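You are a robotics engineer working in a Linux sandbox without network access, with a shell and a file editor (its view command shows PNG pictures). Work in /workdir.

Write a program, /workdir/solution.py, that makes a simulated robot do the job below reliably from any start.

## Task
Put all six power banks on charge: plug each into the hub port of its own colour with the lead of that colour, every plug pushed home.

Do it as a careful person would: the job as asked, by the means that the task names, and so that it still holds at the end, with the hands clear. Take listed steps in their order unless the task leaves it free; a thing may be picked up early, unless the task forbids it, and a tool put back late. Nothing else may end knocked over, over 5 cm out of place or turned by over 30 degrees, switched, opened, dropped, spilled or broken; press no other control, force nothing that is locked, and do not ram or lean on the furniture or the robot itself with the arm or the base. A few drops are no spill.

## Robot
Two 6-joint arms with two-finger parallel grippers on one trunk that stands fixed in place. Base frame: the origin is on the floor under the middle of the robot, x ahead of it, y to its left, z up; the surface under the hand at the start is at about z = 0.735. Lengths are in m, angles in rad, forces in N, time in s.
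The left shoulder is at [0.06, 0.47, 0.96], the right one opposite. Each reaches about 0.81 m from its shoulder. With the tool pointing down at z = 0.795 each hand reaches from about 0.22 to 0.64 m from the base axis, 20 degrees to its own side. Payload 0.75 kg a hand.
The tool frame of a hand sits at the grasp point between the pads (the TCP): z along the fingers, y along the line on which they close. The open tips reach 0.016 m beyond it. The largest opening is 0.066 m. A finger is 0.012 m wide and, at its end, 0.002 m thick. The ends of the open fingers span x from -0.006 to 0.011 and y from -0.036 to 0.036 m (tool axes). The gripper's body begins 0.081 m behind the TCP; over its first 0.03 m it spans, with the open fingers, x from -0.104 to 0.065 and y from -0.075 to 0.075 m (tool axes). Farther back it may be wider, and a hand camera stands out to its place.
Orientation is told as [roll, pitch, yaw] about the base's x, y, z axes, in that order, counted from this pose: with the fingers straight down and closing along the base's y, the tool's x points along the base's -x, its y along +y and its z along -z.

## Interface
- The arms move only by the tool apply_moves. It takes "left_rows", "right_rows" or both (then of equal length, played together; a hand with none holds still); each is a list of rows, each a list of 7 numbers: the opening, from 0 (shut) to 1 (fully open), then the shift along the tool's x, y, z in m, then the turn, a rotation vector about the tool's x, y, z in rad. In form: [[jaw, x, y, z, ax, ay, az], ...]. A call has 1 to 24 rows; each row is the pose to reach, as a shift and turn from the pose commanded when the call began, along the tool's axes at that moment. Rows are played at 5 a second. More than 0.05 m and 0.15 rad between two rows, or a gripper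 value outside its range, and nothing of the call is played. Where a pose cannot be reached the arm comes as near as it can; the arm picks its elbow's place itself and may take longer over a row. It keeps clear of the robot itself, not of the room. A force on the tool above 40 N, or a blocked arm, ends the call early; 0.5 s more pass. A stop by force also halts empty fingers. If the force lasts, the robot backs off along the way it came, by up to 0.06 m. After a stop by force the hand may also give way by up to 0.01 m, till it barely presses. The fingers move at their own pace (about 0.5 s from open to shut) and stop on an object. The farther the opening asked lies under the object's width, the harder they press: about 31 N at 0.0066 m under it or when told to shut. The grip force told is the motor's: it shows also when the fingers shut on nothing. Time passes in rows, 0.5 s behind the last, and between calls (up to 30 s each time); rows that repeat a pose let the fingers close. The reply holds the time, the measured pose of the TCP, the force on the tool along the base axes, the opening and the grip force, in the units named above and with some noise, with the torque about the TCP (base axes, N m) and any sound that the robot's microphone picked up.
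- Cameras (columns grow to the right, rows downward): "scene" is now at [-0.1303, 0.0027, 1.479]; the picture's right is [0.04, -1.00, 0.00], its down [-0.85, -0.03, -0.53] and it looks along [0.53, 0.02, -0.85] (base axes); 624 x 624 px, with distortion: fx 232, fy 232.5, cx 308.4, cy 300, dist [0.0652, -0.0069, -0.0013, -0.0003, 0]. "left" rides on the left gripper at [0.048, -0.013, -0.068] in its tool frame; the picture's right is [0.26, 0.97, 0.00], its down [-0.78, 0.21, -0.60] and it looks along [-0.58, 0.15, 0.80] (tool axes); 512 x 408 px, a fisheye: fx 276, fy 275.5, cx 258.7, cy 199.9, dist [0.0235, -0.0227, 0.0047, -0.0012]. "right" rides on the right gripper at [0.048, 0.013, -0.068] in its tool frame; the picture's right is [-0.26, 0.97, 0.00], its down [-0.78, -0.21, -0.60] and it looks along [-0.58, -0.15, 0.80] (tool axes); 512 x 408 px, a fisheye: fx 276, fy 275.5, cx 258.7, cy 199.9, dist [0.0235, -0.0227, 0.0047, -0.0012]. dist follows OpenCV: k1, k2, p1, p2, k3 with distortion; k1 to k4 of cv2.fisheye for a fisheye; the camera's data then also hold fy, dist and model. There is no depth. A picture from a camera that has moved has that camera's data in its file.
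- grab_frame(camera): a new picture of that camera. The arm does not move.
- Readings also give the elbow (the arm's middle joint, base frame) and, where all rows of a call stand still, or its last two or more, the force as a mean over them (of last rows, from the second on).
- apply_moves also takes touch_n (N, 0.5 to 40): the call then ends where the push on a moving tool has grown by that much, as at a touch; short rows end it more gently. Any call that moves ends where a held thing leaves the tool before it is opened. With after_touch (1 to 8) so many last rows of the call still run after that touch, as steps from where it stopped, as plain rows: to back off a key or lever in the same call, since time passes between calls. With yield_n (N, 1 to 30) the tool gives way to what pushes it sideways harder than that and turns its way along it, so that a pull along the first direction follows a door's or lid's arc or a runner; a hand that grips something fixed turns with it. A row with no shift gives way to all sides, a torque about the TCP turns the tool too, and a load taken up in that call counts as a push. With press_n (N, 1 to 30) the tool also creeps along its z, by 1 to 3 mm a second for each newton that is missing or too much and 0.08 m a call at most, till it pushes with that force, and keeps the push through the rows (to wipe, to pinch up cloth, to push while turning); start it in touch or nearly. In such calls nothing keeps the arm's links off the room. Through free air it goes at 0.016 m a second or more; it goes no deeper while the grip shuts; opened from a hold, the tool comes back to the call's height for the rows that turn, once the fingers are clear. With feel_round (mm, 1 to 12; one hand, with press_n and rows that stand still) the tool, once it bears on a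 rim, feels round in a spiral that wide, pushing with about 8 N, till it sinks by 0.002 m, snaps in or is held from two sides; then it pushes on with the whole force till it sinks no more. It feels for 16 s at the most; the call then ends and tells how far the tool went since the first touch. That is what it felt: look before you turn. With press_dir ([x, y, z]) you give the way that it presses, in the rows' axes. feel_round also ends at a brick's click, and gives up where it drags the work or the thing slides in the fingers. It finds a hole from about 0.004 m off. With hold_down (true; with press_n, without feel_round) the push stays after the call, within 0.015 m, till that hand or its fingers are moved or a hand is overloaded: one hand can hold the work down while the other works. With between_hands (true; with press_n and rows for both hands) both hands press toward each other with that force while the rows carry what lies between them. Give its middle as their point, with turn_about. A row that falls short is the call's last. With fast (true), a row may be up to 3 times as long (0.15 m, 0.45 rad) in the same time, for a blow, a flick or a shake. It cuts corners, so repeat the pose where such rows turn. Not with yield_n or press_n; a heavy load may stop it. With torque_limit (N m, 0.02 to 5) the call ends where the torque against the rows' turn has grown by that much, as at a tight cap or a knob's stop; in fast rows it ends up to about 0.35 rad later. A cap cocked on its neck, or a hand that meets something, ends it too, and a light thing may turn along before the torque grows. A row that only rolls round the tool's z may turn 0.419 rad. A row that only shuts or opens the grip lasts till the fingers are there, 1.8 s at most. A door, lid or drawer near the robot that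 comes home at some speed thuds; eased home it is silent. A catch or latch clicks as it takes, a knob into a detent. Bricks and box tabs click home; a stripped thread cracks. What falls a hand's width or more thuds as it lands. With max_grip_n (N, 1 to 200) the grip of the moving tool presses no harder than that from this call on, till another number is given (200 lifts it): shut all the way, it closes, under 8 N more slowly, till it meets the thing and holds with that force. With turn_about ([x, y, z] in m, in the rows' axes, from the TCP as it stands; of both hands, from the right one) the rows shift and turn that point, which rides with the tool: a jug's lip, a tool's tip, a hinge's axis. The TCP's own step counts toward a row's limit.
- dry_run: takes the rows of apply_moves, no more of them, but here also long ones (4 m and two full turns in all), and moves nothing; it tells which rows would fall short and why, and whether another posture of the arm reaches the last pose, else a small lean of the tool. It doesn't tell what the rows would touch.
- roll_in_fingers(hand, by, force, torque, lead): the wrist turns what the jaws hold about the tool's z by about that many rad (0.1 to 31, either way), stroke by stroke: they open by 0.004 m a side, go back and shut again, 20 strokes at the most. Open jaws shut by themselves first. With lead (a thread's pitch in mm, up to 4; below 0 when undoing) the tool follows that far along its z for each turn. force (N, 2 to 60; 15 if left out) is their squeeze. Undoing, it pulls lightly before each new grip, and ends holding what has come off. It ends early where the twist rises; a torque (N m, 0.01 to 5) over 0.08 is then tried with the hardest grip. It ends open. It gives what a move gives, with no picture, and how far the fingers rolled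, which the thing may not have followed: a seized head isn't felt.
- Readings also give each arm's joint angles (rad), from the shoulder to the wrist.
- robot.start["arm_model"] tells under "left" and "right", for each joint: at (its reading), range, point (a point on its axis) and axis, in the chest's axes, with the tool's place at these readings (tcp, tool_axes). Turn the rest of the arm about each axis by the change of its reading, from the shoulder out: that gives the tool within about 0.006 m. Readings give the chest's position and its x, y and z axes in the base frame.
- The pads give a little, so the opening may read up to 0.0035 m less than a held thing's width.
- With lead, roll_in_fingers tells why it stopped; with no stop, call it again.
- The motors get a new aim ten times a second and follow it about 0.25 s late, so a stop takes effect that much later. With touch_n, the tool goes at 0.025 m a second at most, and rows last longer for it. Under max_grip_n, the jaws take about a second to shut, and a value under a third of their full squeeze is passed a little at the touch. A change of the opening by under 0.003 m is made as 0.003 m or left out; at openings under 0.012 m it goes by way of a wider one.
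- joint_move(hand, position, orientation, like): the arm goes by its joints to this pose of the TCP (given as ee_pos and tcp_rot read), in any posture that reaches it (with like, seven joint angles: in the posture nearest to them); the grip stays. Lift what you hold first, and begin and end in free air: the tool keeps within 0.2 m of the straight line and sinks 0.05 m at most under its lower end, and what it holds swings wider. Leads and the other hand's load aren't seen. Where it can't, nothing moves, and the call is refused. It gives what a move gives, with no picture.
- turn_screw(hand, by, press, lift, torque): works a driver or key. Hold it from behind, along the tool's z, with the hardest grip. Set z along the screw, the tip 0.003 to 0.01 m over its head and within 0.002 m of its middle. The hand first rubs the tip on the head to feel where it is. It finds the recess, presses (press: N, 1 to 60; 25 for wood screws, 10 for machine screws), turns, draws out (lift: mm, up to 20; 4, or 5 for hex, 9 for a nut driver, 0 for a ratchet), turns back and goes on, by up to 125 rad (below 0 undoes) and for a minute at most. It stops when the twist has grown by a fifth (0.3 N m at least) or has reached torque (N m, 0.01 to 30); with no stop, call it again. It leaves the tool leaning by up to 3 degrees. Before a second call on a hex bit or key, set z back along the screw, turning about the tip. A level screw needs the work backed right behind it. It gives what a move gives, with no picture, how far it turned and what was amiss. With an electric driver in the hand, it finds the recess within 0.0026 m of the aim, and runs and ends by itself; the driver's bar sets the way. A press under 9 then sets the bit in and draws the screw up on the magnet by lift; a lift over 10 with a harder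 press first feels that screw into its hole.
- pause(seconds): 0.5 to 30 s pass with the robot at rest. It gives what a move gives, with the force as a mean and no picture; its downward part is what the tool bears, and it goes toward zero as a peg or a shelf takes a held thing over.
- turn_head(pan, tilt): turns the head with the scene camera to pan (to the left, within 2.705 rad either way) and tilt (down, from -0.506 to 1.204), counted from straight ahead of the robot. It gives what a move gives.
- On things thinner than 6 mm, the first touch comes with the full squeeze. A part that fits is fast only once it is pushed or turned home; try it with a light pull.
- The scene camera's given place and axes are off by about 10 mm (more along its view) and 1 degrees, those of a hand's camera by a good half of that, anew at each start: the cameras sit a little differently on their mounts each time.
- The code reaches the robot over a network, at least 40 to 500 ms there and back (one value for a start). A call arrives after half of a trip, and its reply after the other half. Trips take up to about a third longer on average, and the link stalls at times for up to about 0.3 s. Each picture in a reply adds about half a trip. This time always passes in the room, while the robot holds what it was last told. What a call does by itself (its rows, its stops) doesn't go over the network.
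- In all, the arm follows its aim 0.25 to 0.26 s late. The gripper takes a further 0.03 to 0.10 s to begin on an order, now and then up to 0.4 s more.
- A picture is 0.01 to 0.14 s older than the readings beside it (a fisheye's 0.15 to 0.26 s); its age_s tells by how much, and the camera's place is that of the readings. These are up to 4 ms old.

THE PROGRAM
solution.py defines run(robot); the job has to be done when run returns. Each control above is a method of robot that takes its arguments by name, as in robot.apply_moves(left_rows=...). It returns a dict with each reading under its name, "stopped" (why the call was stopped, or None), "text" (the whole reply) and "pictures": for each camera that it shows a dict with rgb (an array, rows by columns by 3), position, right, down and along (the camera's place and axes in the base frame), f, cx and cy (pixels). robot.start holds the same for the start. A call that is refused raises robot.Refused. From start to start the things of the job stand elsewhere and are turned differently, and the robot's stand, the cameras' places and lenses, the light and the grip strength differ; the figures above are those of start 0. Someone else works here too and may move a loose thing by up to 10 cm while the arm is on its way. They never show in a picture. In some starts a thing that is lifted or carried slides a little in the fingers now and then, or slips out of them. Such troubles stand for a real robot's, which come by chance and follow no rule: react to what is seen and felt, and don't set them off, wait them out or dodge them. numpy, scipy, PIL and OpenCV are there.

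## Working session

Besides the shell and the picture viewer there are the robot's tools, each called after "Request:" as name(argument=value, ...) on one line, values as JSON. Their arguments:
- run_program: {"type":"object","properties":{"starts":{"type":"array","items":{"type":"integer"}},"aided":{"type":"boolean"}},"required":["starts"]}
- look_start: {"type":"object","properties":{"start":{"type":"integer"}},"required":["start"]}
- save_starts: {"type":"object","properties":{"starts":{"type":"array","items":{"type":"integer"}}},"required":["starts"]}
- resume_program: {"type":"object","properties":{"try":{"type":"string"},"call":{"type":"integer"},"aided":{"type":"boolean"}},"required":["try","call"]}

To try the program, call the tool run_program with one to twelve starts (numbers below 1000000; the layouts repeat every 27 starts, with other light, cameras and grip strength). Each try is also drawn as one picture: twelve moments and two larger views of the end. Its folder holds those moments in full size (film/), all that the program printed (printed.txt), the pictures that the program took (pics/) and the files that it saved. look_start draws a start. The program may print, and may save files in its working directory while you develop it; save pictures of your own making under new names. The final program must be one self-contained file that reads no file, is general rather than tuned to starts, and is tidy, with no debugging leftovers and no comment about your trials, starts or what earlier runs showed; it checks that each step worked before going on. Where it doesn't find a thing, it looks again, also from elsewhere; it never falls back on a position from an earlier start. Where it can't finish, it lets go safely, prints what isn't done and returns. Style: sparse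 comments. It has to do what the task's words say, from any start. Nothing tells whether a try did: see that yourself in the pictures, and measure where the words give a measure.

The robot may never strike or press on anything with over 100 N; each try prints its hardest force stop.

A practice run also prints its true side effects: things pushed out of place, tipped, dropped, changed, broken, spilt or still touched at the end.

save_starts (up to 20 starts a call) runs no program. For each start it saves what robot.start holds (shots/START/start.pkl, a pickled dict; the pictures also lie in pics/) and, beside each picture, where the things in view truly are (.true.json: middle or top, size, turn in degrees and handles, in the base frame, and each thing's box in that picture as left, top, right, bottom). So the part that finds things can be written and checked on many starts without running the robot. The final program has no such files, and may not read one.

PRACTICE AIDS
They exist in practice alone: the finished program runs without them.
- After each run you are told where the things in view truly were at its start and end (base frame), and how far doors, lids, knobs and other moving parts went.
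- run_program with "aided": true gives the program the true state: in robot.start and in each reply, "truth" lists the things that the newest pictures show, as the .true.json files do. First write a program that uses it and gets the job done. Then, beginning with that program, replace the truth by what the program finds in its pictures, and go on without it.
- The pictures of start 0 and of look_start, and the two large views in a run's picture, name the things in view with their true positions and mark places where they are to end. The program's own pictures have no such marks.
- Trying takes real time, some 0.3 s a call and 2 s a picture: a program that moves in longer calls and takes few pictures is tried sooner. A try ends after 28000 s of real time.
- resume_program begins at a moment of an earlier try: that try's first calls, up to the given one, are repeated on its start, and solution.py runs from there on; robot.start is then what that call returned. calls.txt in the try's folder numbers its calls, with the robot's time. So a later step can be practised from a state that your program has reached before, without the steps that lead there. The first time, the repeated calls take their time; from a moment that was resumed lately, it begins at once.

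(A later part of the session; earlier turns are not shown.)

```bash
cd /workdir; sed -n 290,424p src/g_job.py; cat src/c_ucord.py src/h_run.py
```

```text
        if on_table:
            self.hide_plugs(pic, self.station, self.room().plugs, 0.004)
            fit = refind_plug(pic, key, X)
        else:
            fit = self.fit_seated(pic, key)[0]
        log(' mid %.2f %d' % (fit.share, fit.count), show(fit.pose))  #D
        if fit.share < 0.55 or fit.count < 20:
            raise Snag(f"the {name(key)} is not where it was")
        X = fit.pose
        if abs(X[2, 1]) > 0.75:
            self.fails[key] = 2
            raise Snag(f"the {name(key)} lies on its side")
        if on_table:
            back = min((0.7, 0.55, 0.4, 0.82), key=lambda back: crowding(pic, key, X, back) + 0.03 * abs(back - 0.7))
        arm.move(above(0.024), above(0.012))
        fit = fit_plug(shot(arm, 'near'), key, X, (0.003, 0.003, 0.003, 0.04, 0.05, 0.04))
        log(' near %.2f %d' % (fit.share, fit.count), show(fit.pose), back)  #D
        if fit.share < 0.5:
            raise Snag(f"lost sight of the {name(key)}")
        X = fit.pose
        arm.settle(above(0.01), 0.0015, 0.008, jaw=width + SPARE)
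        arm.settle(above(0), 0.001, 0.007, step=0.005)
        log(' down', gap(above(0), arm.tool)[:3] * 1e3, arm.force)  #D
        fit = fit_plug(shot(arm, 'open'), key, X, (0.0012, 0.001, 0.001, 0.02, 0.02, 0.02))
        hold = inv(arm.tool) @ (fit.pose if fit.share > 0.55 else X)
        arm.open_to(0)
        log(' open %.2f %d' % (fit.share, fit.count), show(hold), 'width', arm.width, arm.grip)  #D
        if not -0.003 < arm.width - width < -0.0002:
            raise Snag(f"missed the {name(key)}")
        self.gripped = level_hold(hold, kind)
        return self.gripped

    def check_grip(self, arm, key):
        if arm.width < BODY[key[1]][1] - 0.004:
            self.guess[key] = arm.tool[:2, 3]
            raise Snag(f"the {name(key)} slipped out of the fingers")

    def carry(self, key, plan, hold):
        arm, loose = plan.arm, mate(key) not in self.home
        start = arm.tool @ hold
        way = carry_way(arm, key, hold, start, plan.goal, self.room())
        if way is None:
            raise Snag(f"found no way for the {name(key)}")
        try:
            arm.move(*way[:-1], step=0.015)
        finally:
            self.guess[key] = arm.tool[:2, 3]
            if loose:
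                trail = self.guess.get(mate(key), start[:2, 3]) - plan.goal[:2, 3]
                self.guess[mate(key)] = plan.goal[:2, 3] + trail * min(1, 0.24 / norm(trail))
        self.check_grip(arm, key)
        log(' carried', arm.force, arm.width)  #D

    def lay_down(self, arm, key, hold, X):
        arm.settle(moved(X @ inv(hold), 0.003 * EZ), 0.002, step=0.012)
        self.offered.discard(key)
        self.release(arm)
        self.guess[key] = X[:2, 3]

    def release(self, arm):
        arm.open_to(arm.width + 0.011)
        arm.move(arm.tool @ pose(-0.035 * EZ), step=0.012)

    def find_cord(self, key):
        """Pictures of a lead, its cord's line from this plug's end on, and how many points at the start are only guessed."""
        colour, kind = key
        from_mate = mate(key) in self.home and (key not in self.fresh or self.tugs[key] % 2)
        if from_mate or key in self.fresh:
            X = self.station @ port(mate(key)) if from_mate else self.seen[key].pose
            starts, ways = [boot_end(X, 1 - kind if from_mate else kind)], [-X[:3, 0]]
            spot = (starts[0] + 0.04 * ways[0])[:2]
        elif colour in self.hint:
            spot = np.array(self.hint[colour][1:])
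            ways = [rot(a * EZ)[0] for a in np.arange(24) * 15 * DEG]
            starts = [np.r_[spot, CORD_Z] + 0.015 * way for way in ways]
        else:
            raise Snag(f"did not find the {name(key)}")
        pics = [self.view(spot + shift, 0.17, 'cord') for shift in ((0.02, 0.06), (0.05, 0), (0.02, -0.06), (-0.03, 0))]
        line = follow_cord(pics, colour, starts, ways, CORD if from_mate else CORD / 2, self.edge)
        log('  cord', 'from mate' * from_mate, len(line), put(inv(self.station), line[::5]).round(3).tolist())  #D
        if len(line) < 8:
            raise Snag(f"could not follow the {COLOURS[colour]} cord")
        if not from_mate:
            return pics, line, 0
        guessed = round(CORD / LINK) + 1 - len(line)
        return pics, np.r_[line, line[-1] + np.outer(np.arange(1, guessed + 1), (line[-1] - line[-4]) * (1, 1, 0) / 3)][::-1], guessed

    def tug(self, key):
        """Draws a plug that can't be gripped out into the open, by its cord."""
        self.tugs[key] += 1
        pics, line, guessed = self.find_cord(key)
        crowd = cord_crowding(pics, line) + np.random.default_rng(self.tugs[key]).random(len(line)) * min(0.3 * (self.tugs[key] - 1), 1)
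        crowd[:guessed + 1] = np.inf
        plan = plan_tug(self.arms, key, line, self.room(), self.taken(key), crowd)
        if plan is None:
            raise Snag(f"found no grip on the {COLOURS[key[0]]} cord")
        arm, i, way = plan
        log('TUG', name(key), arm.hand, i, show(inv(self.station) @ way[0]), 'by', (way[-1] - way[0])[:3, 3] * 1e3)  #D
        self.travel(arm, moved(way[0], 0.03 * EZ), 0.024)
        pic, across, shifts = shot(arm, 'hover'), way[0][:3, 1], np.arange(-0.014, 0.0141, 0.001)
        shown = pic.lookup(pic.maps[key[0]], pic.pixels(line[i - 2:i + 3] + shifts[:, None, None] * across)).mean(1)
        k = (gaussian_filter1d(shown, 1.5) - 15 * abs(shifts)).argmax()
        if shown[k] < 0.4:
            raise Snag(f"the {COLOURS[key[0]]} cord is not where it was")
        way = [moved(T, shifts[k] * across) for T in way]
        arm.settle(moved(way[0], 0.015 * EZ), 0.002, 0.008, jaw=0.02)
        arm.settle(way[0], 0.005, step=0.005)
        arm.open_to(0)
        log('  tug shift %.0f width %.1f' % (shifts[k] * 1e3, arm.width * 1e3), gap(way[0], arm.tool)[:3] * 1e3, arm.force)  #D
        if arm.width < 0.0008:
            raise Snag(f"missed the {COLOURS[key[0]]} cord")
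        arm.move(*way[1:], step=0.006, touch_n=22)
        shot(arm, 'tugged')  #D
        self.release(arm)
        self.guess[key] = line[0, :2] + (way[-1] - way[0])[:2, 3]
        self.fails[key] = 0

    # ------------------------------------------------------------ plugging in

    def fit_hold(self, pic, arm, key, hold):
        """The plug's pose between the pads; where it doesn't fit well, a wider search shows whether it has slid."""
        X, last, hidden = arm.tool @ self.gripped, arm.tool @ hold, pic.hidden
        pic.hidden = finger_shadow(pic, arm.mount, arm.width, 0, (np.sign(arm.mount[1, 3]),))
        fit = kept = fit_plug(pic, key, X, (0.0012, 0.0003, 0.0012, 0.01, 0.05, 0.01), [last])
        if kept.share < 0.72:
            pivot = last @ pose(-0.7 * BODY[key[1]][0] * EX)
            starts = [pivot @ twist((x, 0, z, 0, pitch, 0)) @ inv(pivot) @ last for x, z, pitch in SLIPS]
            slid = fit_plug(pic, key, X, (0.004, 0.0003, 0.003, 0.01, 0.2, 0.01), starts)
            if slid.merit > kept.merit + 6:
                fit, self.gripped = slid, level_hold(inv(arm.tool) @ slid.pose, key[1])
        pic.hidden = hidden
        self.holdinfo = 'p %d %.2f%s' % (fit.count, fit.share, ' SLID(%.2f)' % kept.share * (fit is not kept))  #D
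        return inv(arm.tool) @ fit.pose if fit.share > 0.45 else hold

    def fit_port(self, pic, key, S, rough):


# ---------------------------------------------------------------- the cords

CORD = 0.25
CORD_Z = TABLE + 0.002
LINK = 0.005


def boot_end(X, kind):
    return put(X, -(BODY[kind][0] + BOOT[0]) * EX)


def follow_cord(pics, colour, starts, ways, length, edge):
    """The line of a cord in space, one point a link, from one of the starts on as far as the pictures agree on it."""
    rng, gains = np.random.default_rng(1), []
    for pic in pics:
        own = cv2.GaussianBlur(pic.maps[colour], (0, 0), 2.2)
        broad = cv2.erode(pic.maps[colour], np.ones((15, 15)))
        covered = cv2.dilate(np.delete(pic.maps, colour, 0).max(0), np.ones((3, 3)))
        gains.append(np.maximum(np.minimum(own / 0.8, 1) - 0.5 * cv2.dilate(broad, np.ones((15, 15))), 0.3 * covered))
    paths, ways, score = np.array(starts)[:, None], np.array(ways), np.zeros(len(starts))
    best = (0.0, paths[0])
    for _ in range(int(length / LINK)):
        parent = np.arange(6000) % len(paths)
        bend = rng.normal(size=(len(parent), 3)) * (0.17, 0.17, 0.1)
        way = ways[parent] + bend
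        way /= np.linalg.norm(way, axis=1, keepdims=True)
        tip = paths[parent, -1] + LINK * way
        tip[:, 2] = np.where(tip[:, 0] > edge - 0.005, np.maximum(tip[:, 2], CORD_Z), tip[:, 2])
        shown = np.array([np.where(pic.sees(uv), pic.lookup(gain, uv), np.nan) for pic, gain in zip(pics, gains) for uv in [pic.pixels(tip)]])
        count = np.isfinite(shown).sum(0)
        match = (np.nansum(np.sqrt(shown), 0) / np.maximum(count, 1)) ** 4 * (1 - way[:, 2] ** 2)
        lifted = 0.1 * ramp(tip[:, 2] - CORD_Z, 0, 0.01) + ramp(tip[:, 2] - TABLE, 0.09, 0.2)
        value = score[parent] + (match - 0.2) * np.minimum(count / 2, 1) ** 2 - 0.03 - 1.2 * (bend ** 2).sum(1) - lifted
        order = np.argsort(-value)
        keep = order[np.sort(np.unique(np.rint(tip[order] / 0.0015), axis=0, return_index=True)[1])[:500]]
        paths, score = np.concatenate([paths[parent[keep]], tip[keep, None]], 1), value[keep]
        ways = (paths[:, -1] - paths[:, -2]) / LINK
        if score[0] > best[0]:
            best = (score[0], paths[0])
    return best[1]


def cord_crowding(pics, line):
    """For each point of a cord, a cost for what else lies where the fingers would go, and for not being seen."""
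    across = np.cross(np.gradient(line, axis=0), EZ)
    across /= np.linalg.norm(across, axis=1, keepdims=True) + 1e-9
    beside = line[:, None] + np.r_[-0.014:-0.0055:0.001, 0.006:0.0145:0.001][:, None] * across[:, None]
    busy = np.mean([pic.lookup(pic.maps.max(0), pic.pixels(beside)).mean(1) + 0.1 * ~pic.sees(pic.pixels(line)) for pic in pics], 0)
    return 8 * gaussian_filter1d(busy, 1.5)


def run(robot):
    job = Job(robot)
    job.work()
    job.finish()
    missing = [name(key) for key in KEYS if key not in job.home]
    print("Not plugged in: " + ", ".join(missing) if missing else "All six power banks are on charge.")
```

```bash
cd /workdir; cat src/a_base.py src/b_fit.py src/b_hand.py
```

```text
"""Puts six power banks on charge: each lead's wide plug into the hub, its narrow plug into the bank."""
from collections import Counter, namedtuple
from contextlib import contextmanager

import cv2
import numpy as np
from scipy.ndimage import gaussian_filter1d, map_coordinates
from scipy.spatial.transform import Rotation

MM = 0.001
DEG = np.pi / 180
TABLE = 0.735
COLOURS = ("red", "yellow", "green", "blue", "pink", "white")
WHITE = 5
DOWN = np.diag([-1.0, 1.0, -1.0])
EX, EY, EZ = np.eye(3)


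# ---------------------------------------------------------------- geometry

def pose(p=(0, 0, 0), R=None):
    T = np.eye(4)
    T[:3, 3] = p
    if R is not None:
        T[:3, :3] = R
    return T


def rot(v):
    return cv2.Rodrigues(np.array(v, float))[0]


def rotvec(R):
    return Rotation.from_matrix(R[:3, :3]).as_rotvec()


def inv(T):
    return pose(-T[:3, :3].T @ T[:3, 3], T[:3, :3].T)


def put(T, X):
    return np.asarray(X, float) @ T[:3, :3].T + T[:3, 3]


def twist(x):
    return pose(x[:3], rot(x[3:6]))


def untwist(T):
    return np.r_[T[:3, 3], rotvec(T)]


def flat(x, y, z, yaw):
    return pose((x, y, z), rot((0, 0, yaw)))


def heading(T):
    return np.arctan2(T[1, 0], T[0, 0])


def corners(lo, hi):
    return np.array([(x, y, z) for x in (lo[0], hi[0]) for y in (lo[1], hi[1]) for z in (lo[2], hi[2])])


def wrap(a):
    return (a + np.pi) % (2 * np.pi) - np.pi


def norm(v):
    return float(np.linalg.norm(v))


def ramp(v, lo, hi):
    return np.clip((v - lo) / (hi - lo), 0, 1)


# ---------------------------------------------------------------- pictures

class Picture:
    def __init__(self, data):
        self.rgb = np.asarray(data["rgb"]).astype(np.float32)
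        self.h, self.w = self.rgb.shape[:2]
        self.f = np.array([data["f"], data.get("fy", data["f"])])
        self.c = np.array([data["cx"], data["cy"]])
        self.k = np.r_[np.asarray(data.get("dist", ()), float), np.zeros(5)][:5]
        self.fisheye = data.get("model") == "fisheye"
        u, _, v = np.linalg.svd(np.array([data["right"], data["down"], data["along"]], float).T)
        self.told = pose(data["position"], u @ v)
        self.cam = self.told
        self.hidden = np.zeros((self.h, self.w), bool)
        self._maps = None

    def project(self, X):
        """Pixels of points given in the camera's axes."""
        k = self.k
        if self.fisheye:
            r = np.hypot(X[..., 0], X[..., 1]) + 1e-12
            t = np.arctan2(r, X[..., 2])
            s = np.minimum(t * t, 2.0)
            xy = X[..., :2] * (t * (1 + s * (k[0] + s * (k[1] + s * (k[2] + s * k[3])))) / r)[..., None]
        else:
            z = np.maximum(X[..., 2], 1e-3)
            a, b = X[..., 0] / z, X[..., 1] / z
            s = np.minimum(a * a + b * b, 5.0)
            g = 1 + s * (k[0] + s * (k[1] + s * k[4]))
            xy = np.stack([a * g + 2 * k[2] * a * b + k[3] * (s + 2 * a * a),
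                           b * g + k[2] * (s + 2 * b * b) + 2 * k[3] * a * b], -1)
        return xy * self.f + self.c

    def rays(self, uv):
        """Directions in the base frame that the pixels of a fisheye look along."""
        xy = (np.asarray(uv, float) - self.c) / self.f
        r = np.linalg.norm(xy, axis=-1, keepdims=True) + 1e-12
        t, k = r, self.k
        for _ in range(5):
            s = t * t
            t = r / (1 + s * (k[0] + s * (k[1] + s * (k[2] + s * k[3]))))
        return np.concatenate([xy / r * np.sin(t), np.cos(t)], -1) @ self.cam[:3, :3].T

    def pixels(self, X):
        return self.project(put(inv(self.cam), X))

    def inside(self, uv, margin=2):
        ok = (uv > margin).all(-1) & (uv[..., 0] < self.w - 1 - margin) & (uv[..., 1] < self.h - 1 - margin)
        if self.fisheye:
            ok &= np.linalg.norm(uv - self.c, axis=-1) < 0.555 * self.w - margin
        return ok

    def lookup(self, image, uv):
        u = np.clip(np.rint(uv[..., 0]).astype(int), 0, self.w - 1)
        v = np.clip(np.rint(uv[..., 1]).astype(int), 0, self.h - 1)
        return image[..., v, u]

    def outline(self, corners, grow=0):
        """The pixels that a convex body covers."""
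        t = np.linspace(0, 1, 9)[:, None, None, None]
        P = put(inv(self.cam), (corners[:, None] * t + corners[None] * (1 - t)).reshape(-1, 3))
        mask = np.zeros((self.h, self.w), np.uint8)
        P = P[P[:, 2] > 0.002]
        if len(P):
            cv2.fillConvexPoly(mask, cv2.convexHull(np.rint(8 * self.project(P)).astype(np.int32)), 1, shift=3)
        return cv2.dilate(mask, cv2.getStructuringElement(cv2.MORPH_ELLIPSE, (2 * grow + 1,) * 2)) > 0

    def sees(self, uv, margin=2):
        return self.inside(uv, margin) & ~self.lookup(self.hidden, uv)

    @property
    def maps(self):
        """How much each pixel looks like each colour, judged against the table's wood."""
        if self._maps is None:
            rgb = cv2.GaussianBlur(self.rgb, (0, 0), 0.7)
            log = np.log(rgb + 8)
            a, b = log[..., 0] - log[..., 1], log[..., 2] - log[..., 1]
            wood = (a > 0.02) & (a < 0.3) & (b < -0.08) & (b > -0.4) & (rgb[..., 1] > 110)
            if wood.sum() > 200:
                wood &= rgb[..., 1] >= np.percentile(rgb[..., 1][wood], 40)
                a0, b0, blue = np.median(a[wood]), np.median(b[wood]), np.median(rgb[..., 2][wood])
            else:
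                a0, b0, blue = 0.14, -0.21, 150.0
            a, b = a - a0, b - b0
            hue, strength = np.degrees(np.arctan2(b, a)), np.hypot(a, b)
            lit = ramp(rgb.max(-1), 35, 55)
            maps = [ramp(abs((hue - mid + 180) % 360 - 180), half + 8, half) * ramp(strength, lo, 1.6 * lo) * lit
                    for mid, half, lo in ((3, 14, 0.3), (-90, 20, 0.28), (-155, 20, 0.25), (123, 17, 0.36), (48, 18, 0.2))]
            table = ((abs(a) < 0.1) & (b < 0.06) & (b > -0.15) & (rgb[..., 2] > 0.3 * blue)).astype(np.float32)
            shade = (cv2.blur(table * rgb[..., 2], (41, 41)) + 0.1 * blue) / (cv2.blur(table, (41, 41)) + 0.1)
            fringe = cv2.dilate(maps[COLOURS.index("blue")], np.ones((5, 5)))
            maps.append(ramp(b, 0.09, 0.15) * ramp(strength, 0.5, 0.4) * ramp(a, 0.08, 0.02)
                        * ramp(rgb[..., 2] / np.minimum(shade, blue), 0.62, 0.87) * (1 - fringe))
            self._maps = np.array(maps, np.float32)
        return self._maps

    def from_above(self, image, xs, ys, z):
        """The image as it falls on a level plane; rows follow x and columns y."""
        X, Y = np.meshgrid(xs, ys, indexing="ij")
        uv = self.pixels(np.stack([X, Y, np.full_like(X, z)], -1)).astype(np.float32)
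        return cv2.remap(image, uv[..., 0], uv[..., 1], cv2.INTER_LINEAR), self.sees(uv)


# ---------------------------------------------------------------- fitting models to pictures

class Edges:
    """Points on a model's edges: place, way along, way out, and the colour mix that drops outward (zero: any)."""

    def __init__(self):
        self.rows = []

    def add(self, a, b, count, out, tint=(0, 0, 0), group=0, part=0):
        a, b = np.asarray(a, float), np.asarray(b, float)
        rows = np.tile([*a, *((b - a) / norm(b - a)), *out, *tint, group, part], (count, 1))
        rows[:, :3] += np.outer((np.arange(count) + 0.5) / count, b - a)
        self.rows.append(rows)

    def add_box(self, eye, lo, hi, radius, spacing, tint, group, part=0, lit=False):
        """The outline of a box with rounded edges; if `lit`, only its top face shows the tint."""
        lo, hi = np.add(lo, radius), np.subtract(hi, radius)
        for k, along in enumerate(np.eye(3)):
            i, j = (k + 1) % 3, (k + 2) % 3
            for a, b in ((-1, -1), (-1, 1), (1, -1), (1, 1)):
                p, corner = lo.copy(), np.zeros(3)
                p[i], p[j], corner[i], corner[j] = (hi if a > 0 else lo)[i], (hi if b > 0 else lo)[j], a, b
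                ray = eye - p
                facing = corner * ray > radius
                out = np.zeros(3)
                out[i], out[j] = -ray[j], ray[i]
                out /= norm(out)
                ends, count = np.array([p, p + (hi[k] - lo[k]) * along]), max(2, round((hi[k] - lo[k]) / spacing))
                if facing.sum() == 1:
                    out *= np.sign(out @ corner)
                    if not lit or facing[2] and corner[2] > 0:
                        self.add(*ends + radius * out, count, out, tint, group, part)
                    elif abs(out) @ (~facing * (hi - lo)) > 0.003:
                        self.add(*ends + radius * out, count, out, (0, 0, 0), group, part)
                elif lit and facing.sum() == 2 and corner[2] > 0:
                    self.add(*ends + radius * corner / 2 ** 0.5, count, -out * np.sign(out[2]), tint, group, part)

    def array(self):
        return np.vstack([np.zeros((0, 14))] + self.rows)


def find_edges(pic, uv, normal, tint, reach):
    s = np.arange(-reach - 2, reach + 2.01, 0.5)
    q = (uv[:, None] + s[None, :, None] * normal[:, None]).astype(np.float32)
    slope = -2 * gaussian_filter1d(cv2.remap(pic.rgb, q[..., 0], q[..., 1], cv2.INTER_CUBIC), 1.3, axis=1, order=1, mode="nearest")
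    f = np.where(tint.any(1)[:, None], (slope * tint[:, None]).sum(-1), np.linalg.norm(slope, axis=-1) / 1.5)
    a, b, c = f[:, 3:-5], f[:, 4:-4], f[:, 5:-3]
    rank = np.where((b >= a) & (b > c), np.maximum(b, 0) ** 0.7 * np.exp(-0.6 * (s[4:-4] / reach) ** 2), 0)
    i, k = np.arange(len(uv)), rank.argmax(1)
    a, b, c = a[i, k], b[i, k], c[i, k]
    found = rank[i, k] > 0
    return s[k + 4] + found * 0.25 * (a - c) / np.minimum(a - 2 * b + c, -1e-6), found * ramp(b, 2.0, 8.0)


class Fit:
    """Moves a model from the pose X, by a twist about `pivot` with the spread `sigma`, till its edges lie on the pictures'.

    views: (picture, camera pose, function giving the visible edges for the model's pose in the camera).
    slack: (part, direction, spread) for parts that may shift by themselves.  Each group of edges may grow a little.
    """

    def __init__(self, views, X, pivot, sigma, reaches, start=None, slack=(), groups=0, grow=0.3):
        n = 6 + len(slack)
        sigma = np.r_[sigma, [s[2] for s in slack], [grow] * groups]
        x = np.zeros(len(sigma))
        if start is not None:
            x[:6] = untwist(inv(pivot) @ start @ inv(X) @ pivot)
        placed = lambda x: pivot @ twist(x) @ inv(pivot) @ X
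        self.share, self.count = 0.0, 0
        self.good, self.used = np.zeros(0, bool), np.zeros((0, 14))
        for reach in reaches:
            J, r, w, used = [], [], [], []
            for pic, cam, edges_of in views:
                M = inv(cam) @ placed(x)
                E = edges_of(M)
                ways = np.array([np.outer(E[:, 13] == part, way) for part, way, _ in slack]).reshape(len(slack), len(E), 3)
                P = put(M, E[:, :3] + np.tensordot(x[6:n], ways, 1))
                seen = pic.sees(pic.project(P), 3)
                if not seen.any():
                    continue
                E, P, ways = E[seen], P[seen], ways[:, seen]
                uv = pic.project(P)
                D = np.stack([(pic.project(P + 1e-5 * e) - uv) / 1e-5 for e in np.eye(3)], -1)
                t = np.einsum("nij,nj->ni", D, E[:, 3:6] @ M[:3, :3].T)
                normal = t[:, ::-1] * (1, -1) / np.linalg.norm(t, axis=1, keepdims=True)
                g = np.einsum("ni,nij->nj", normal, D)
                side = np.where((g * (E[:, 6:9] @ M[:3, :3].T)).sum(1) < 0, -1.0, 1.0)[:, None]
                normal, g = normal * side, g * side
                grown = E[:, 12:13] == np.arange(1, groups + 1)
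                shift, weight = find_edges(pic, uv + normal * (grown @ x[n:])[:, None], normal, E[:, 9:12], reach)
                F = inv(cam) @ pivot
                arm = P - put(F, x[:3])
                J.append(np.hstack([g @ F[:3, :3], np.cross(arm, g) @ F[:3, :3], np.einsum("knj,nj->nk", ways, g @ M[:3, :3]), grown]))
                r.append(shift), w.append(weight), used.append(E)
            if not J:
                break
            J, r, w, self.used = np.vstack(J), np.concatenate(r), np.concatenate(w), np.vstack(used)
            step, scale = np.zeros(len(x)), max(0.3 * reach, 0.4)
            for k in range(8):
                W = w / (1 + ((r - J @ step) / (scale * (1 + 3 * 0.4 ** k))) ** 2) ** 2 / (1.5 * scale) ** 2
                H = J.T @ (W[:, None] * J) + np.diag(sigma ** -2.0)
                step = np.linalg.solve(H, J.T @ (W * r) - x / sigma ** 2)
            x = x + step
            self.left = r - J @ step
            self.good = (abs(self.left) < 0.8) & (w > 0.3)
            self.count, self.share = int(self.good.sum()), float(self.good.mean())
        self.x, self.pose = x, placed(x)
        self.slack, self.merit = x[6:n], self.count - 0.5 * (len(self.good) - self.count) - 0.5 * norm(x / sigma) ** 2


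def twists(x):
    T = np.tile(np.eye(4), (len(x), 1, 1))
    T[:, :3, :3], T[:, :3, 3] = Rotation.from_rotvec(x[:, 3:]).as_matrix(), x[:, :3]
    return T


def search(score, X, pivot, sigma, stages, tries=1200):
    """The pose near X that scores best: a seeded random search that narrows in stages."""
    rng = np.random.default_rng(1)
    x = rng.normal(size=(4 * tries, 6)) * sigma
    x[0] = 0
    for k, stage in enumerate(stages):
        T = pivot @ twists(x) @ (inv(pivot) @ X)
        value = score(T, stage) - 0.002 * ((x / sigma) ** 2).sum(1)
        top = np.argsort(-value)[:tries // 20]
        best = T[top[0]], value[top[0]]
        elite = x[top]
        jitter = (elite[rng.integers(len(top), size=tries)] - elite[rng.integers(len(top), size=tries)]) * rng.uniform(0, 0.7, (tries, 1))
        x = elite[(len(top) * rng.random(tries) ** 2).astype(int)] + jitter + rng.normal(size=(tries, 6)) * sigma * 0.2 * 0.7 ** k
        x[:len(top)] = elite
    return best


def put_all(T, X):
    return np.einsum("kij,nj->kni", T[:, :3, :3], X, optimize=True) + T[:, None, :3, 3]


# ---------------------------------------------------------------- the fingers as their own camera sees them

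TIP = 0.016


def finger_corner(width, side, which, z):
    """A point at height z on a long edge of a finger, in the tool's axes."""
    d = TIP - z
    x = -0.0049 - 0.36 * d if which.startswith("front") else 0.0049 + 0.2 * d
    out = 0.0017 + 0.443 * d if which.endswith("out") else 0.1 * d
    return np.array([x, side * (width / 2 + out), z])


def finger_edges(width, M):
    E, dark = Edges(), (-0.33, -0.33, -0.33)
    for side in (1, -1):
        at = lambda which, z: finger_corner(width, side, which, z)
        if side * inv(M)[1, 3] < width / 2 - 0.003:
            E.add(at("front", 0.014), at("front", -0.035), 25, -EX, dark, 1)
            E.add(at("front", TIP) + 0.0015 * EX, at("back", TIP) - 0.0015 * EX, 8, EZ, dark, 1)
        E.add(at("back out", 0.014), at("back out", -0.022), 20, (1, side, 0), dark, 1)
    return E.array()


def finger_shadow(pic, mount, width, grow, sides=(1, -1)):
    """The pixels that the fingers cover."""
    mask = np.zeros((pic.h, pic.w), np.uint8)
    profile = ((-0.02, -0.026), (0.013, -0.026), (0.02, -0.033), (0.024, -0.042), (0.023, -0.05), (0.016, -0.06), (-0.033, -0.062))
    for side in sides:
        blade = [finger_corner(width, side, w, z) for w in ("front", "back", "back out", "front out") for z in (TIP, -0.03)]
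        root = [(x, side * (width / 2 + out), z) for x, z in profile for out in (0.1 * (TIP - z), 0.028)]
        for corners in (np.array(blade), np.array(root)):
            t = np.linspace(0, 1, 21)[:, None, None, None]
            P = put(inv(mount), (corners[:, None] * t + corners[None] * (1 - t)).reshape(-1, 3))
            shown = (P[:, 2] > 0.002) & (np.linalg.norm(P, axis=1) > 0.03)
            outline = cv2.convexHull(np.rint(8 * pic.project(P[shown])).astype(np.int32))
            cv2.fillConvexPoly(mask, outline, 1, shift=3)
    return cv2.dilate(mask, cv2.getStructuringElement(cv2.MORPH_ELLIPSE, (2 * grow + 1,) * 2)) > 0


def fit_mount(shots, told):
    """The camera's true pose in the tool's axes, from pictures of the fingers at several openings."""
    probes = []
    for pic, width in shots:
        dark = ramp(pic.rgb.max(-1), 110, 80).astype(np.float32)
        within, beside = [], []
        for side in (1, -1):
            for z in (0.014, 0.01, 0.005, 0, -0.008, -0.016, -0.024):
                f, b, c = (finger_corner(width, side, w, z) for w in ("front", "back", "back out"))
                within += [f + 0.001 * EX, b, 0.9 * c + 0.1 * b]
                beside += [f - (0.002, side * 0.002, 0), c + (0.002, side * 0.003, 0)]
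            beside += [(x, side * width / 2, 0.0205) for x in (-0.005, 0, 0.005)]
        probes.append((pic, {k: cv2.GaussianBlur(dark, (0, 0), k) for k in (8, 4, 2)}, np.array(within), np.array(beside)))

    def score(T, k):
        return sum(pic.lookup(dark[k], pic.project(put_all(T, a))).mean(1) - pic.lookup(dark[k], pic.project(put_all(T, b))).mean(1)
                   for pic, dark, a, b in probes)

    sigma = np.r_[[0.009] * 3, [0.011] * 3]
    rough, _ = search(score, inv(told), pose(), sigma, (8, 8, 4, 4, 2, 2), 600)
    views = [(pic, pose(), lambda M, w=width: finger_edges(w, M)) for pic, width in shots]
    return Fit(views, inv(told), pose(), sigma, (8, 5, 3, 2, 1.5), start=rough, groups=1, grow=0.2)
```

```bash
cd /workdir; cat src/d_arm.py src/e_room.py src/f_plan.py
```

```text
# ---------------------------------------------------------------- the arms

JOINTS = [0, 1, 3, 4, 5, 6]
FULL = 0.066
STIFFNESS = np.array([72, 240, 225, 58, 124, 10.0])


def between(A, B, t):
    return pose(A[:3, 3] + t * (B[:3, 3] - A[:3, 3]), A[:3, :3] @ rot(t * rotvec(A[:3, :3].T @ B[:3, :3])))


def steps(A, B, shift, turn):
    d = untwist(inv(A) @ B)
    n = int(max(1, np.ceil(norm(d[:3]) / shift), np.ceil(norm(d[3:]) / turn)))
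    return [between(A, B, (k + 1) / n) for k in range(n)]


def gap(A, B):
    """The shift and the turn from one pose to another, along the base's axes."""
    return np.r_[B[:3, 3] - A[:3, 3], rotvec(B[:3, :3] @ A[:3, :3].T)]


def moved(T, by):
    return pose(T[:3, 3] + by, T[:3, :3])


def upright(p, yaw=0.0, tilt=0.0):
    """A tool pose with the fingers pointing down, leaning forward by `tilt`."""
    return pose(p, rot((0, 0, yaw)) @ rot((0, -tilt, 0)) @ DOWN)


def trace(poses, shift, turn):
    return [T for A, B in zip(poses, poses[1:]) for T in steps(A, B, shift, turn)]


class Snag(Exception):
    """A step did not work."""


class Arm:
    """One arm.  Poses given to it are true ones; `skew` and `shift` tell how its readings differ from them."""

    def __init__(self, robot, hand):
        self.robot, self.hand, self.side = robot, hand, 1 if hand == "left" else -1
        start = robot.start
        model = start["arm_model"][hand]
        chest = pose(start["chest position"], np.array(start["chest axes"]).T)
        self.zero, self.range = np.array(model["at"])[JOINTS], np.array(model["range"])[JOINTS]
        self.points = put(chest, np.array(model["point"])[JOINTS])
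        self.axes = np.array(model["axis"])[JOINTS] @ chest[:3, :3].T
        self.axes /= np.linalg.norm(self.axes, axis=1, keepdims=True)
        self.rest = chest @ pose(model["tcp"], Rotation.from_matrix(np.array(model["tool_axes"]).T).as_matrix())
        self.skew, self.shift, self.mount, self.jaw = np.eye(3), np.zeros(3), None, 1.0
        # By how much each joint trails its command when it last went down (row 0) or up (row 1).
        self.lags = np.array([[3, 26, 9, 0, 0, 0], [-4, 4, 0, 0, 0, 0]]) * 1e-3
        self.snaps = 0
        self.note(start)
        self.aim, self.lag, self.adrift = self.read, np.zeros(6), False

    def reading(self, reply):
        return pose(reply[self.hand + "_ee_pos"], Rotation.from_euler("xyz", reply[self.hand + "_tcp_rot"]).as_matrix() @ DOWN)

    def note(self, reply):
        of = lambda name: reply[self.hand + "_" + name]
        self.read, self.width, self.grip = self.reading(reply), of("width"), of("grasp_force")
        self.snaps += "snap" in reply.get("text", "")
        self.force = np.array(reply.get(self.hand + "_mean force", of("ft_force")))
        q = np.array(of("joint angles"))[JOINTS]
        T, J = self.forward(q)
        weight = np.repeat([100.0, 3.0], 3)
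        self.q = q + np.linalg.solve(J.T @ (weight[:, None] * J) + np.eye(6), J.T @ (weight * gap(T, self.read)))

    @property
    def tool(self):
        return pose(self.read[:3, 3] + self.shift, self.skew @ self.read[:3, :3])

    def as_read(self, T):
        return pose(T[:3, 3] - self.shift, self.skew.T @ T[:3, :3])

    def forward(self, q):
        """The tool's pose at these joint angles, and its Jacobian."""
        T, axes, points = np.eye(4), [], []
        for angle, point, axis in zip(q - self.zero, self.points, self.axes):
            axes.append(T[:3, :3] @ axis)
            points.append(put(T, point))
            R = rot(axis * angle)
            T = T @ pose(point - R @ point, R)
        T = T @ self.rest
        return T, np.vstack([np.cross(axes, T[:3, 3] - np.array(points)).T, np.array(axes).T])

    def solve(self, goal, q):
        """Joint angles near q for a pose as read, and whether they reach it."""
        for _ in range(25):
            T, J = self.forward(q)
            miss = gap(T, goal)
            if norm(miss) < 2e-5:
                break
            step = np.linalg.solve(J.T @ J + 1e-5 * np.eye(6), J.T @ miss)
            q = np.clip(q + step / max(1, norm(step) / 0.4), *self.range.T)
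        return q, norm(miss) < 1e-3

    def strain(self, poses):
        """How near each pose takes the arm to its limits: 0 at ease, 1 at a limit or where the wrist would flip."""
        T = np.array(poses)
        R, shoulder, elbow, wrist = self.skew.T @ T[:, :3, :3], *self.points[[1, 2, 4]]
        w = T[:, :3, 3] - self.shift - norm(self.rest[:3, 3] - wrist) * R[:, :, 2] - shoulder
        a, b, d = norm(elbow - shoulder), norm(wrist - elbow), np.linalg.norm(w, axis=1)
        rise = np.arcsin(w[:, 2] / d)
        upper = rise + np.arccos(np.clip((a * a + d * d - b * b) / (2 * a * d), -1, 1))
        fore = rise - np.arccos(np.clip((b * b + d * d - a * a) / (2 * b * d), -1, 1))
        F = Rotation.from_euler("ZY", np.c_[np.arctan2(w[:, 1], w[:, 0]), -fore]).as_matrix()
        M = F.transpose(0, 2, 1) @ R[:, :, ::-1] * (1, 1, -1)
        twisted, bent, rolled = np.arctan2(M[:, 1, 0], -M[:, 2, 0]), np.arccos(np.clip(M[:, 0, 0], -1, 1)), np.arctan2(M[:, 0, 1], M[:, 0, 2])
        limits = ((d, a + b - 0.07, a + b - 0.006), (d, 0.2, 0.12), (upper, 0.3, 0.17), (bent, 0.5, 0.15), (bent, 1.9, 2.15),
                  (abs(twisted), 1.3, 2.5), (abs(rolled), 2.6, 2.97))
        return np.max([np.maximum((value - easy) / (end - easy), 0) for value, easy, end in limits], 0)

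    def rows(self, aims, jaw):
        return [[float(jaw), *map(float, untwist(inv(self.aim) @ T))] for T in aims]

    def play(self, aims, jaw=None, **how):
        """Plays commanded poses."""
        self.jaw = self.jaw if jaw is None else min(1.0, jaw / FULL)
        aims = trace([self.aim] + aims, 0.048, 0.145)
        for k in range(0, len(aims), 24):
            part = aims[k:k + 24]
            self.reply = self.robot.apply_moves(**{self.hand + "_rows": self.rows(part, self.jaw)}, **how)
            self.note(self.reply)
            short = self.reply["stopped"] or "out of reach" in self.reply["text"]
            self.aim = self.read if short else part[-1]
            self.lag = self.q - self.solve(self.aim, self.q)[0]
            if short:
                self.adrift = True
                log('   SHORT', txt(self))  #D
                raise Snag(f"the {self.hand} hand was stopped")

    def move(self, *goals, jaw=None, step=0.03, rest=1, **how):
        """Goes through the poses in straight lines, each joint's command leading by what its friction takes."""
        path = trace([self.read] + [self.as_read(G) for G in goals], step, 3.5 * step)
        q, q0, lag, way, aims = self.q, self.q, self.lag, np.full(6, -1), []
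        anchor = q
        for T in path:
            q = self.solve(T, q)[0]
            going = abs(q - anchor) > 6e-4
            way, anchor = np.where(going, q > anchor, way), np.where(going, q, anchor)
            lag = np.where(way < 0, lag, self.lags[way, range(6)])
            aims.append(self.forward(q - lag)[0])
        self.play(aims + aims[-1:] * rest, jaw, **how)
        for j in np.flatnonzero(way[:3] >= 0):
            change = 0.7 * np.clip(self.lag[j] - lag[j], -0.02, 0.02)
            self.lags[way[j], j] += change
            self.lags[1 - way[j], j] += change * ramp(norm(q - q0), 0.03, 0.3) * 0.5
        self.lags[0] = np.maximum(self.lags[0], self.lags[1])

    def settle(self, goal, within, blocked=1.0, **how):
        """Goes to a pose, a second time if need be; a hand that comes to rest on something takes its weight off again."""
        for _ in range(2):
            self.move(goal, **how)
            miss = norm(self.tool[:3, 3] - goal[:3, 3])
            if miss > blocked:
                raise Snag(f"something is in the way of the {self.hand} hand")
            if self.force[2] > 11:
                return self.move(moved(self.tool, 0.0007 * EZ))
            if miss < within:
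                return

    def lean(self, T, force, lag):
        """Commands a pose as read, with the soft joints wound up so that the fingertips push with this force."""
        q = self.solve(T, self.q)[0]
        wound = self.forward(q)[1].T @ np.r_[force, np.cross(T[:3, :3] @ (0.013 * EZ), force)] / STIFFNESS - lag
        aim = self.forward(q + wound / max(1, abs(wound).max() / 0.119))[0]
        self.play(steps(self.aim, aim, 0.004, 1) + [aim] * 2)

    def swing(self, goal):
        """Goes by the joints through free air, into the posture that the arm began in."""
        T = self.as_read(goal)
        angles = Rotation.from_matrix(T[:3, :3] @ DOWN).as_euler("xyz")
        like = np.insert(self.solve(T, self.zero)[0], 2, 0.0)
        self.note(self.robot.joint_move(hand=self.hand, position=T[:3, 3].tolist(), orientation=angles.tolist(), like=like.tolist()))
        self.aim, self.adrift = T, False
        self.lag = self.q - self.solve(T, self.q)[0]

    def open_to(self, width, **how):
        self.play([self.aim] * 2, width, **how)

    def look(self, margin=2):
        reply = self.robot.grab_frame(camera=self.hand)
        self.snaps += "snap" in reply["text"]
        pic = Picture(reply["pictures"][self.hand])
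        if self.mount is not None:
            pic.cam = self.tool @ self.mount
            pic.hidden = finger_shadow(pic, self.mount, self.width, margin)
        return pic


# ---------------------------------------------------------------- room for the hand

HUB = (((0, -0.186, -0.02), (0.161, 0.186, 0.057)), ((0.04, -0.18, 0.05), (0.161, 0.18, 0.092)))
PLATFORM = ((-1, -1, 0.7), (0.175, 1, 0.835))
Room = namedtuple("Room", "station plugs edge")


def lattice(lo, hi, spacing):
    return np.stack(np.meshgrid(*(np.linspace(a, b, int((b - a) / spacing) + 2) for a, b in zip(lo, hi))), -1).reshape(-1, 3)


def hand_points(width):
    """Points on the fingers, and points on the rest of the hand, in the tool's axes."""
    fingers = [finger_corner(width, side, which, z) for side in (1, -1) for which in ("front", "back", "front out", "back out")
               for z in np.linspace(TIP, -0.03, 6)]
    roots = lattice((-0.025, -width / 2 - 0.028, -0.06), (0.024, width / 2 + 0.028, -0.035), 0.02)
    bar = lattice((-0.04, -0.075, -0.15), (0.04, 0.075, -0.081), 0.03)
    spine = lattice((-0.104, -0.035, -0.17), (0.07, 0.035, -0.081), 0.035)
    camera = lattice((0.035, -0.035, -0.08), (0.07, 0.035, -0.06), 0.025)
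    return np.array(fingers), np.vstack([roots, bar, spine, camera])


def box_gap(P, lo, hi):
    return np.linalg.norm(np.maximum(np.maximum(lo - P, P - hi), 0), axis=-1) + np.minimum(np.maximum(lo - P, P - hi).max(-1), 0)


def plug_box(key):
    """The room that a plug in its port takes, down to what lies under it."""
    (x, y, z), (length, width, height) = port(key)[:3, 3], BODY[key[1]]
    return (x - length - BOOT[0] - 0.008, y - width / 2, z - 0.04), (x, y + width / 2, z + height / 2)


def clearance(poses, width, room):
    """For each tool pose, the hand's distance from the hub, its plugs and the platform, and but for the fingers from the table."""
    fingers, rest = (put_all(np.array(poses), P) for P in hand_points(width))
    local = put(inv(room.station), np.concatenate([fingers, rest], 1))
    gaps = [box_gap(local, *box).min(1) for box in HUB + tuple(map(plug_box, room.plugs))]
    return np.min(gaps + [box_gap(rest, *PLATFORM).min(1), rest[..., 2].min(1) - TABLE], 0)


# ---------------------------------------------------------------- choosing grips and ways

CARRY = 0.08
STAND_OFF = 0.02
TILTS = (0.45, 0.55, 0.35, 0.65, 0.25, 0.12, 0.0)
SPARE = 0.012
Plan = namedtuple("Plan", "cost arm tilt turned goal docks")


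def grip_pose(X, kind, tilt, turned=False, back=0.7):
    """The tool's pose for taking a plug by its narrow sides, the fingertips just clear of what it lies on.

    Where the plug lies rolled, the tool meets it halfway.
    """
    at = flat(*put(X, -back * BODY[kind][0] * EX), heading(X)) @ twist((0, 0, 0, np.arcsin(X[2, 1]) / 2, 0, 0))
    return at @ upright((0.005 * np.sin(tilt) - 0.003) * EZ, np.pi * turned, tilt) @ pose(-TIP * EZ)


def usual_hold(kind, tilt, turned=False):
    return inv(grip_pose(pose(), kind, tilt, turned))


def effort(arm, poses, width, room):
    """The cost of working at each pose; infinite where the arm or the hand has too little room."""
    cost = arm.strain(poses) ** 2
    near = np.flatnonzero(cost < 0.72)
    gaps = np.zeros(len(cost))
    if len(near):
        gaps[near] = clearance(np.array(poses)[near], width, room)
    return np.where(gaps > 0.005, cost + ramp(gaps, 0.012, 0.005) * 0.5, np.inf)


def passable(arm, poses, width, room, margin):
    path = trace([poses[0], *poses], 0.015, 0.06)
    strain, gaps = arm.strain(path), clearance(path, width, room)
    return strain.max() < max(1, strain[0] + 0.05) and gaps.min() > min(margin, gaps[0] - 0.002, gaps[-1] - 0.002)


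def eased(arm, T, height):
    """The pose with its fingertips at least so high, drawn toward the shoulder or pushed from it where that is needed."""
    T = moved(T, max(0, TABLE + height + TIP - T[2, 3]) * EZ)
    inward = np.r_[arm.points[1][:2] - T[:2, 3], 0]
    options = [moved(T, t * inward / norm(inward)) for t in (0, 0.015, 0.03, 0.06, -0.03, -0.06)]
    return options[np.maximum(arm.strain(options), 0.6).argmin()]


def at_ease(arm, T):
    away = T[:2, 3] - arm.points[1][:2]
    return eased(arm, upright(T[:3, 3], np.arctan2(away[1], away[0]), 0), 0.15)


def free_way(arm, goal, width, room):
    """A way for the empty hand that stays above the leads."""
    here = arm.tool
    up, over = eased(arm, here, 0.13), eased(arm, goal, 0.13)
    ways = [[up, over, goal], [up, at_ease(arm, up), over, goal], [up, at_ease(arm, over), over, goal],
            [up, at_ease(arm, up), at_ease(arm, over), over, goal]]
    if norm(gap(here, goal)[:2]) < 0.03:
        ways.insert(0, [goal])
    return next((way for way in ways if passable(arm, [here] + way, width, room, 0.012)), None)


def carry_way(arm, key, hold, start, end, room):
    """Tool poses that draw a lead low and sideways along the front of the hub, so that its other end stays on the table."""
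    a, b = inv(room.station) @ start, inv(room.station) @ end
    spots = [a[:2, 3]]
    if a[0, 3] > -0.035 and abs(a[1, 3]) > 0.18:
        spots.append(np.array([-0.045, np.sign(a[1, 3]) * 0.24]))
    spots.append(np.array([min(b[0, 3], -0.045), b[1, 3]]))
    lengths = np.cumsum([0] + [norm(q - p) + 1e-6 for p, q in zip(spots, spots[1:])])
    marks = np.unique(np.r_[min(0.04, lengths[-1] / 3), lengths[1:], max(lengths[-1] - 0.07, lengths[-1] * 2 / 3)])
    points = np.c_[np.interp(marks, lengths, [p[0] for p in spots]), np.interp(marks, lengths, [p[1] for p in spots])]
    share = marks / lengths[-1]
    even = heading(a) + (heading(b) - heading(a)) * share
    ahead = np.sign(b[1, 3] - a[1, 3]) * np.minimum(1, 3 * np.minimum(share, 1 - share) + 0.5 * (share < 1) * (share > 0.5))
    width = BODY[key[1]][1]
    for veer in (1.0, 0.5, 0) if mate(key) not in room.plugs and abs(b[1, 3] - a[1, 3]) > 0.15 else (0,):
        for dip in (0, 0.2, 0.4):
            plugs = [room.station @ flat(x, y, max(CARRY, b[2, 3]), yaw + veer * turn) @ pose(R=rot((0, dip * (t < 1) * np.sign(-hold[0, 0]), 0)))
                     for (x, y), yaw, turn, t in zip(points, even, ahead, share)]
            way = [X @ inv(hold) for X in [moved(start, 0.02 * EZ)] + plugs + [end]]
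            if passable(arm, [start @ inv(hold)] + way, width, room, 0.008):
                return way
    return None


def stand_off(key, station):
    return station @ port(key) @ pose(-(BLADE[key[1]][0] + STAND_OFF) * EX)


def dock_effort(arm, key, hold, room):
    poses = [stand_off(key, room.station) @ inv(hold), room.station @ port(key) @ inv(hold)]
    return arm.strain(poses).max() ** 2 if np.isfinite(effort(arm, poses[:1], BODY[key[1]][1], room)[0]) and arm.strain(poses[1:])[0] < 0.85 else np.inf


def grips(arms, key, X, room, turned=False):
    kind = key[1]
    for arm in arms:
        costs = effort(arm, [grip_pose(X, kind, tilt, turned) for tilt in TILTS], BODY[kind][1] + SPARE, room)
        yield from ((cost, arm, tilt) for cost, tilt in zip(costs, TILTS) if np.isfinite(cost))


def plan_direct(arms, key, X, room):
    """One grip from the table to the port."""
    options = [(cost + 2 * dock_effort(arm, key, usual_hold(key[1], tilt), room) + 6 * (tilt - 0.45) ** 2, arm, tilt)
               for cost, arm, tilt in grips(arms, key, X, room)]
    goal = stand_off(key, room.station)
    for cost, arm, tilt in sorted(options, key=lambda option: option[0]):
        if np.isfinite(cost) and carry_way(arm, key, usual_hold(key[1], tilt), X, goal, room):
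            return Plan(cost, arm, tilt, False, goal, True)
    return None


def plan_relay(arms, key, X, room, taken):
    """A move to a free place on the table from which one grip reaches the port."""
    kind, width = key[1], BODY[key[1]][1] + SPARE
    grid = np.array([(x, y, yaw) for x in np.arange(-0.14, -0.035, 0.02) for y in np.arange(-0.34, 0.35, 0.02) for yaw in np.linspace(-1.5, 1.5, 7)])
    spots = np.array([room.station @ flat(x, y, BODY[kind][2] / 2, yaw) for x, y, yaw in grid])
    along = put_all(spots, np.outer([0.01, -0.02, -0.045], EX))
    free = np.linalg.norm(along[:, :, None, :2] - taken[None, None, :, :2], axis=-1).min((1, 2))
    cost = 3 * ramp(free, 0.045, 0.015) + 0.15 * grid[:, 2] ** 2 + 3 * np.linalg.norm(spots[:, :2, 3] - X[:2, 3], axis=1)
    cost += 2 * ramp(along[:, :, 0].min(1), room.edge + 0.05, room.edge + 0.015)
    ok = along[:, :, 0].min(1) > room.edge + 0.012
    if mate(key) in room.plugs:
        ok &= np.linalg.norm(along[:, 2] - put(room.station @ port(mate(key)), -0.06 * EX), axis=1) < 0.2
    spots, cost = spots[ok], cost[ok]
    onward = np.full(len(spots), np.inf)
    for arm in arms:
        for tilt in TILTS:
            docking = 2 * dock_effort(arm, key, usual_hold(kind, tilt), room) + 6 * (tilt - 0.45) ** 2
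            if np.isfinite(docking):
                onward = np.minimum(onward, docking + 1.5 * effort(arm, spots @ inv(usual_hold(kind, tilt)), width, room))
    ok = np.isfinite(onward)
    spots, cost, options = spots[ok], (cost + onward)[ok], []
    for turned in (False, True) if len(spots) else ():
        for first, arm, tilt in grips(arms, key, X, room, turned):
            total = cost + first + turned + (tilt - 0.35) ** 2 + effort(arm, spots @ inv(usual_hold(kind, tilt, turned)), width, room)
            options += [Plan(total[k], arm, tilt, turned, spots[k], False) for k in np.argsort(total)[:4] if np.isfinite(total[k])]
    for plan in sorted(options, key=lambda plan: plan.cost):
        if carry_way(plan.arm, key, usual_hold(kind, plan.tilt, plan.turned), X, plan.goal, room):
            return plan
    return None


def plan_brace(arm, key, station):
    """The pose for pressing on a bank, as near to the hub's middle as the other hand at the port allows."""
    spots = [station @ upright((x, y, BANK_TOP), -arm.side * turn, tilt) @ pose(-TIP * EZ)
             for y in sorted(BANK_Y, key=abs) if (y - port(key)[1, 3]) * arm.side > 0.16
             for x in (0.09, 0.07) for turn in (0.5, 0.8) for tilt in (0.45, 0.6)]
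    costs = [max(arm.strain([T, moved(T, 0.04 * EZ)]).max(), 0.5) + 0.003 * k for k, T in enumerate(spots)]
    return spots[np.argmin(costs)] if spots and min(costs) < 0.95 else None


def plan_tug(arms, key, line, room, taken, crowd):
    """Where to take a cord, and where to draw it so that the plug at the line's start comes to lie in the open.

    crowd: a cost for each point of the line.  Gives the arm, the point's number and the tool's poses.
    """
    options, boxes = [], [HUB[0]] + [plug_box(other) for other in room.plugs]
    pulls = np.array([(d * np.cos(a), d * np.sin(a), 0) for d in (0.04, 0.07, 0.1) for a in np.arange(24) * 15 * DEG])
    for i in range(3, min(len(line) - 2, 30)):
        along, rod = line[i - 2] - line[i + 2], line[i] - line[0]
        if abs(along[2]) > 0.6 * norm(along) or line[i, 2] < TABLE or np.isinf(crowd[i]):
            continue
        ends = line[i] + pulls
        trail = (line[0] - ends) * (1, 1, 0)
        trail /= np.linalg.norm(trail, axis=1, keepdims=True) + 1e-9
        plug = (ends + (norm(rod) + 0.015) * trail) * (1, 1, 0) + CORD_Z * EZ
        gaps = np.min([box_gap(put(inv(room.station), plug), *box) for box in boxes], 0)
        free = np.linalg.norm(plug[:, None, :2] - taken[None, :, :2], axis=-1).min(1)
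        cost = 3 * ramp(gaps, 0.06, 0) + ramp(free, 0.04, 0.01) + 3 * ramp(plug[:, 0], room.edge + 0.05, room.edge)
        cost += 0.5 * (1 - trail @ room.station[:3, 0]) + 6 * i * LINK + crowd[i]
        ok = pulls @ rod > 0.2 * np.linalg.norm(pulls, axis=1) * norm(rod)
        if mate(key) in room.plugs:
            ok &= np.linalg.norm(ends - boot_end(room.station @ port(mate(key)), 1 - key[1]), axis=1) < CORD - i * LINK - 0.025
        tips = np.r_[line[i, :2], max(line[i, 2] - 0.01, TABLE - 0.002)]
        for k in np.flatnonzero(ok)[np.argsort(cost[ok])[:4]]:
            for arm in arms:
                for turn, tilt in ((turn, tilt) for turn in (0, np.pi) for tilt in (0.3, 0, 0.55)):
                    G = upright(tips, np.arctan2(along[1], along[0]) + turn, tilt) @ pose(-TIP * EZ)
                    way = [G, moved(G, 0.006 * EZ), moved(G, 0.7 * pulls[k] + 0.006 * EZ), moved(G, pulls[k] + (CORD_Z + 0.012 - tips[2]) * EZ)]
                    strain = arm.strain(way).max()
                    if strain < 0.85:
                        options.append((cost[k] + strain ** 2, arm, i, way))
    for _, arm, i, way in sorted(options, key=lambda option: option[0]):
        if clearance(way[:1], 0.02, room)[0] > 0.005 and passable(arm, way, 0.004, room, 0.005):
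            return arm, i, way
    return None
```

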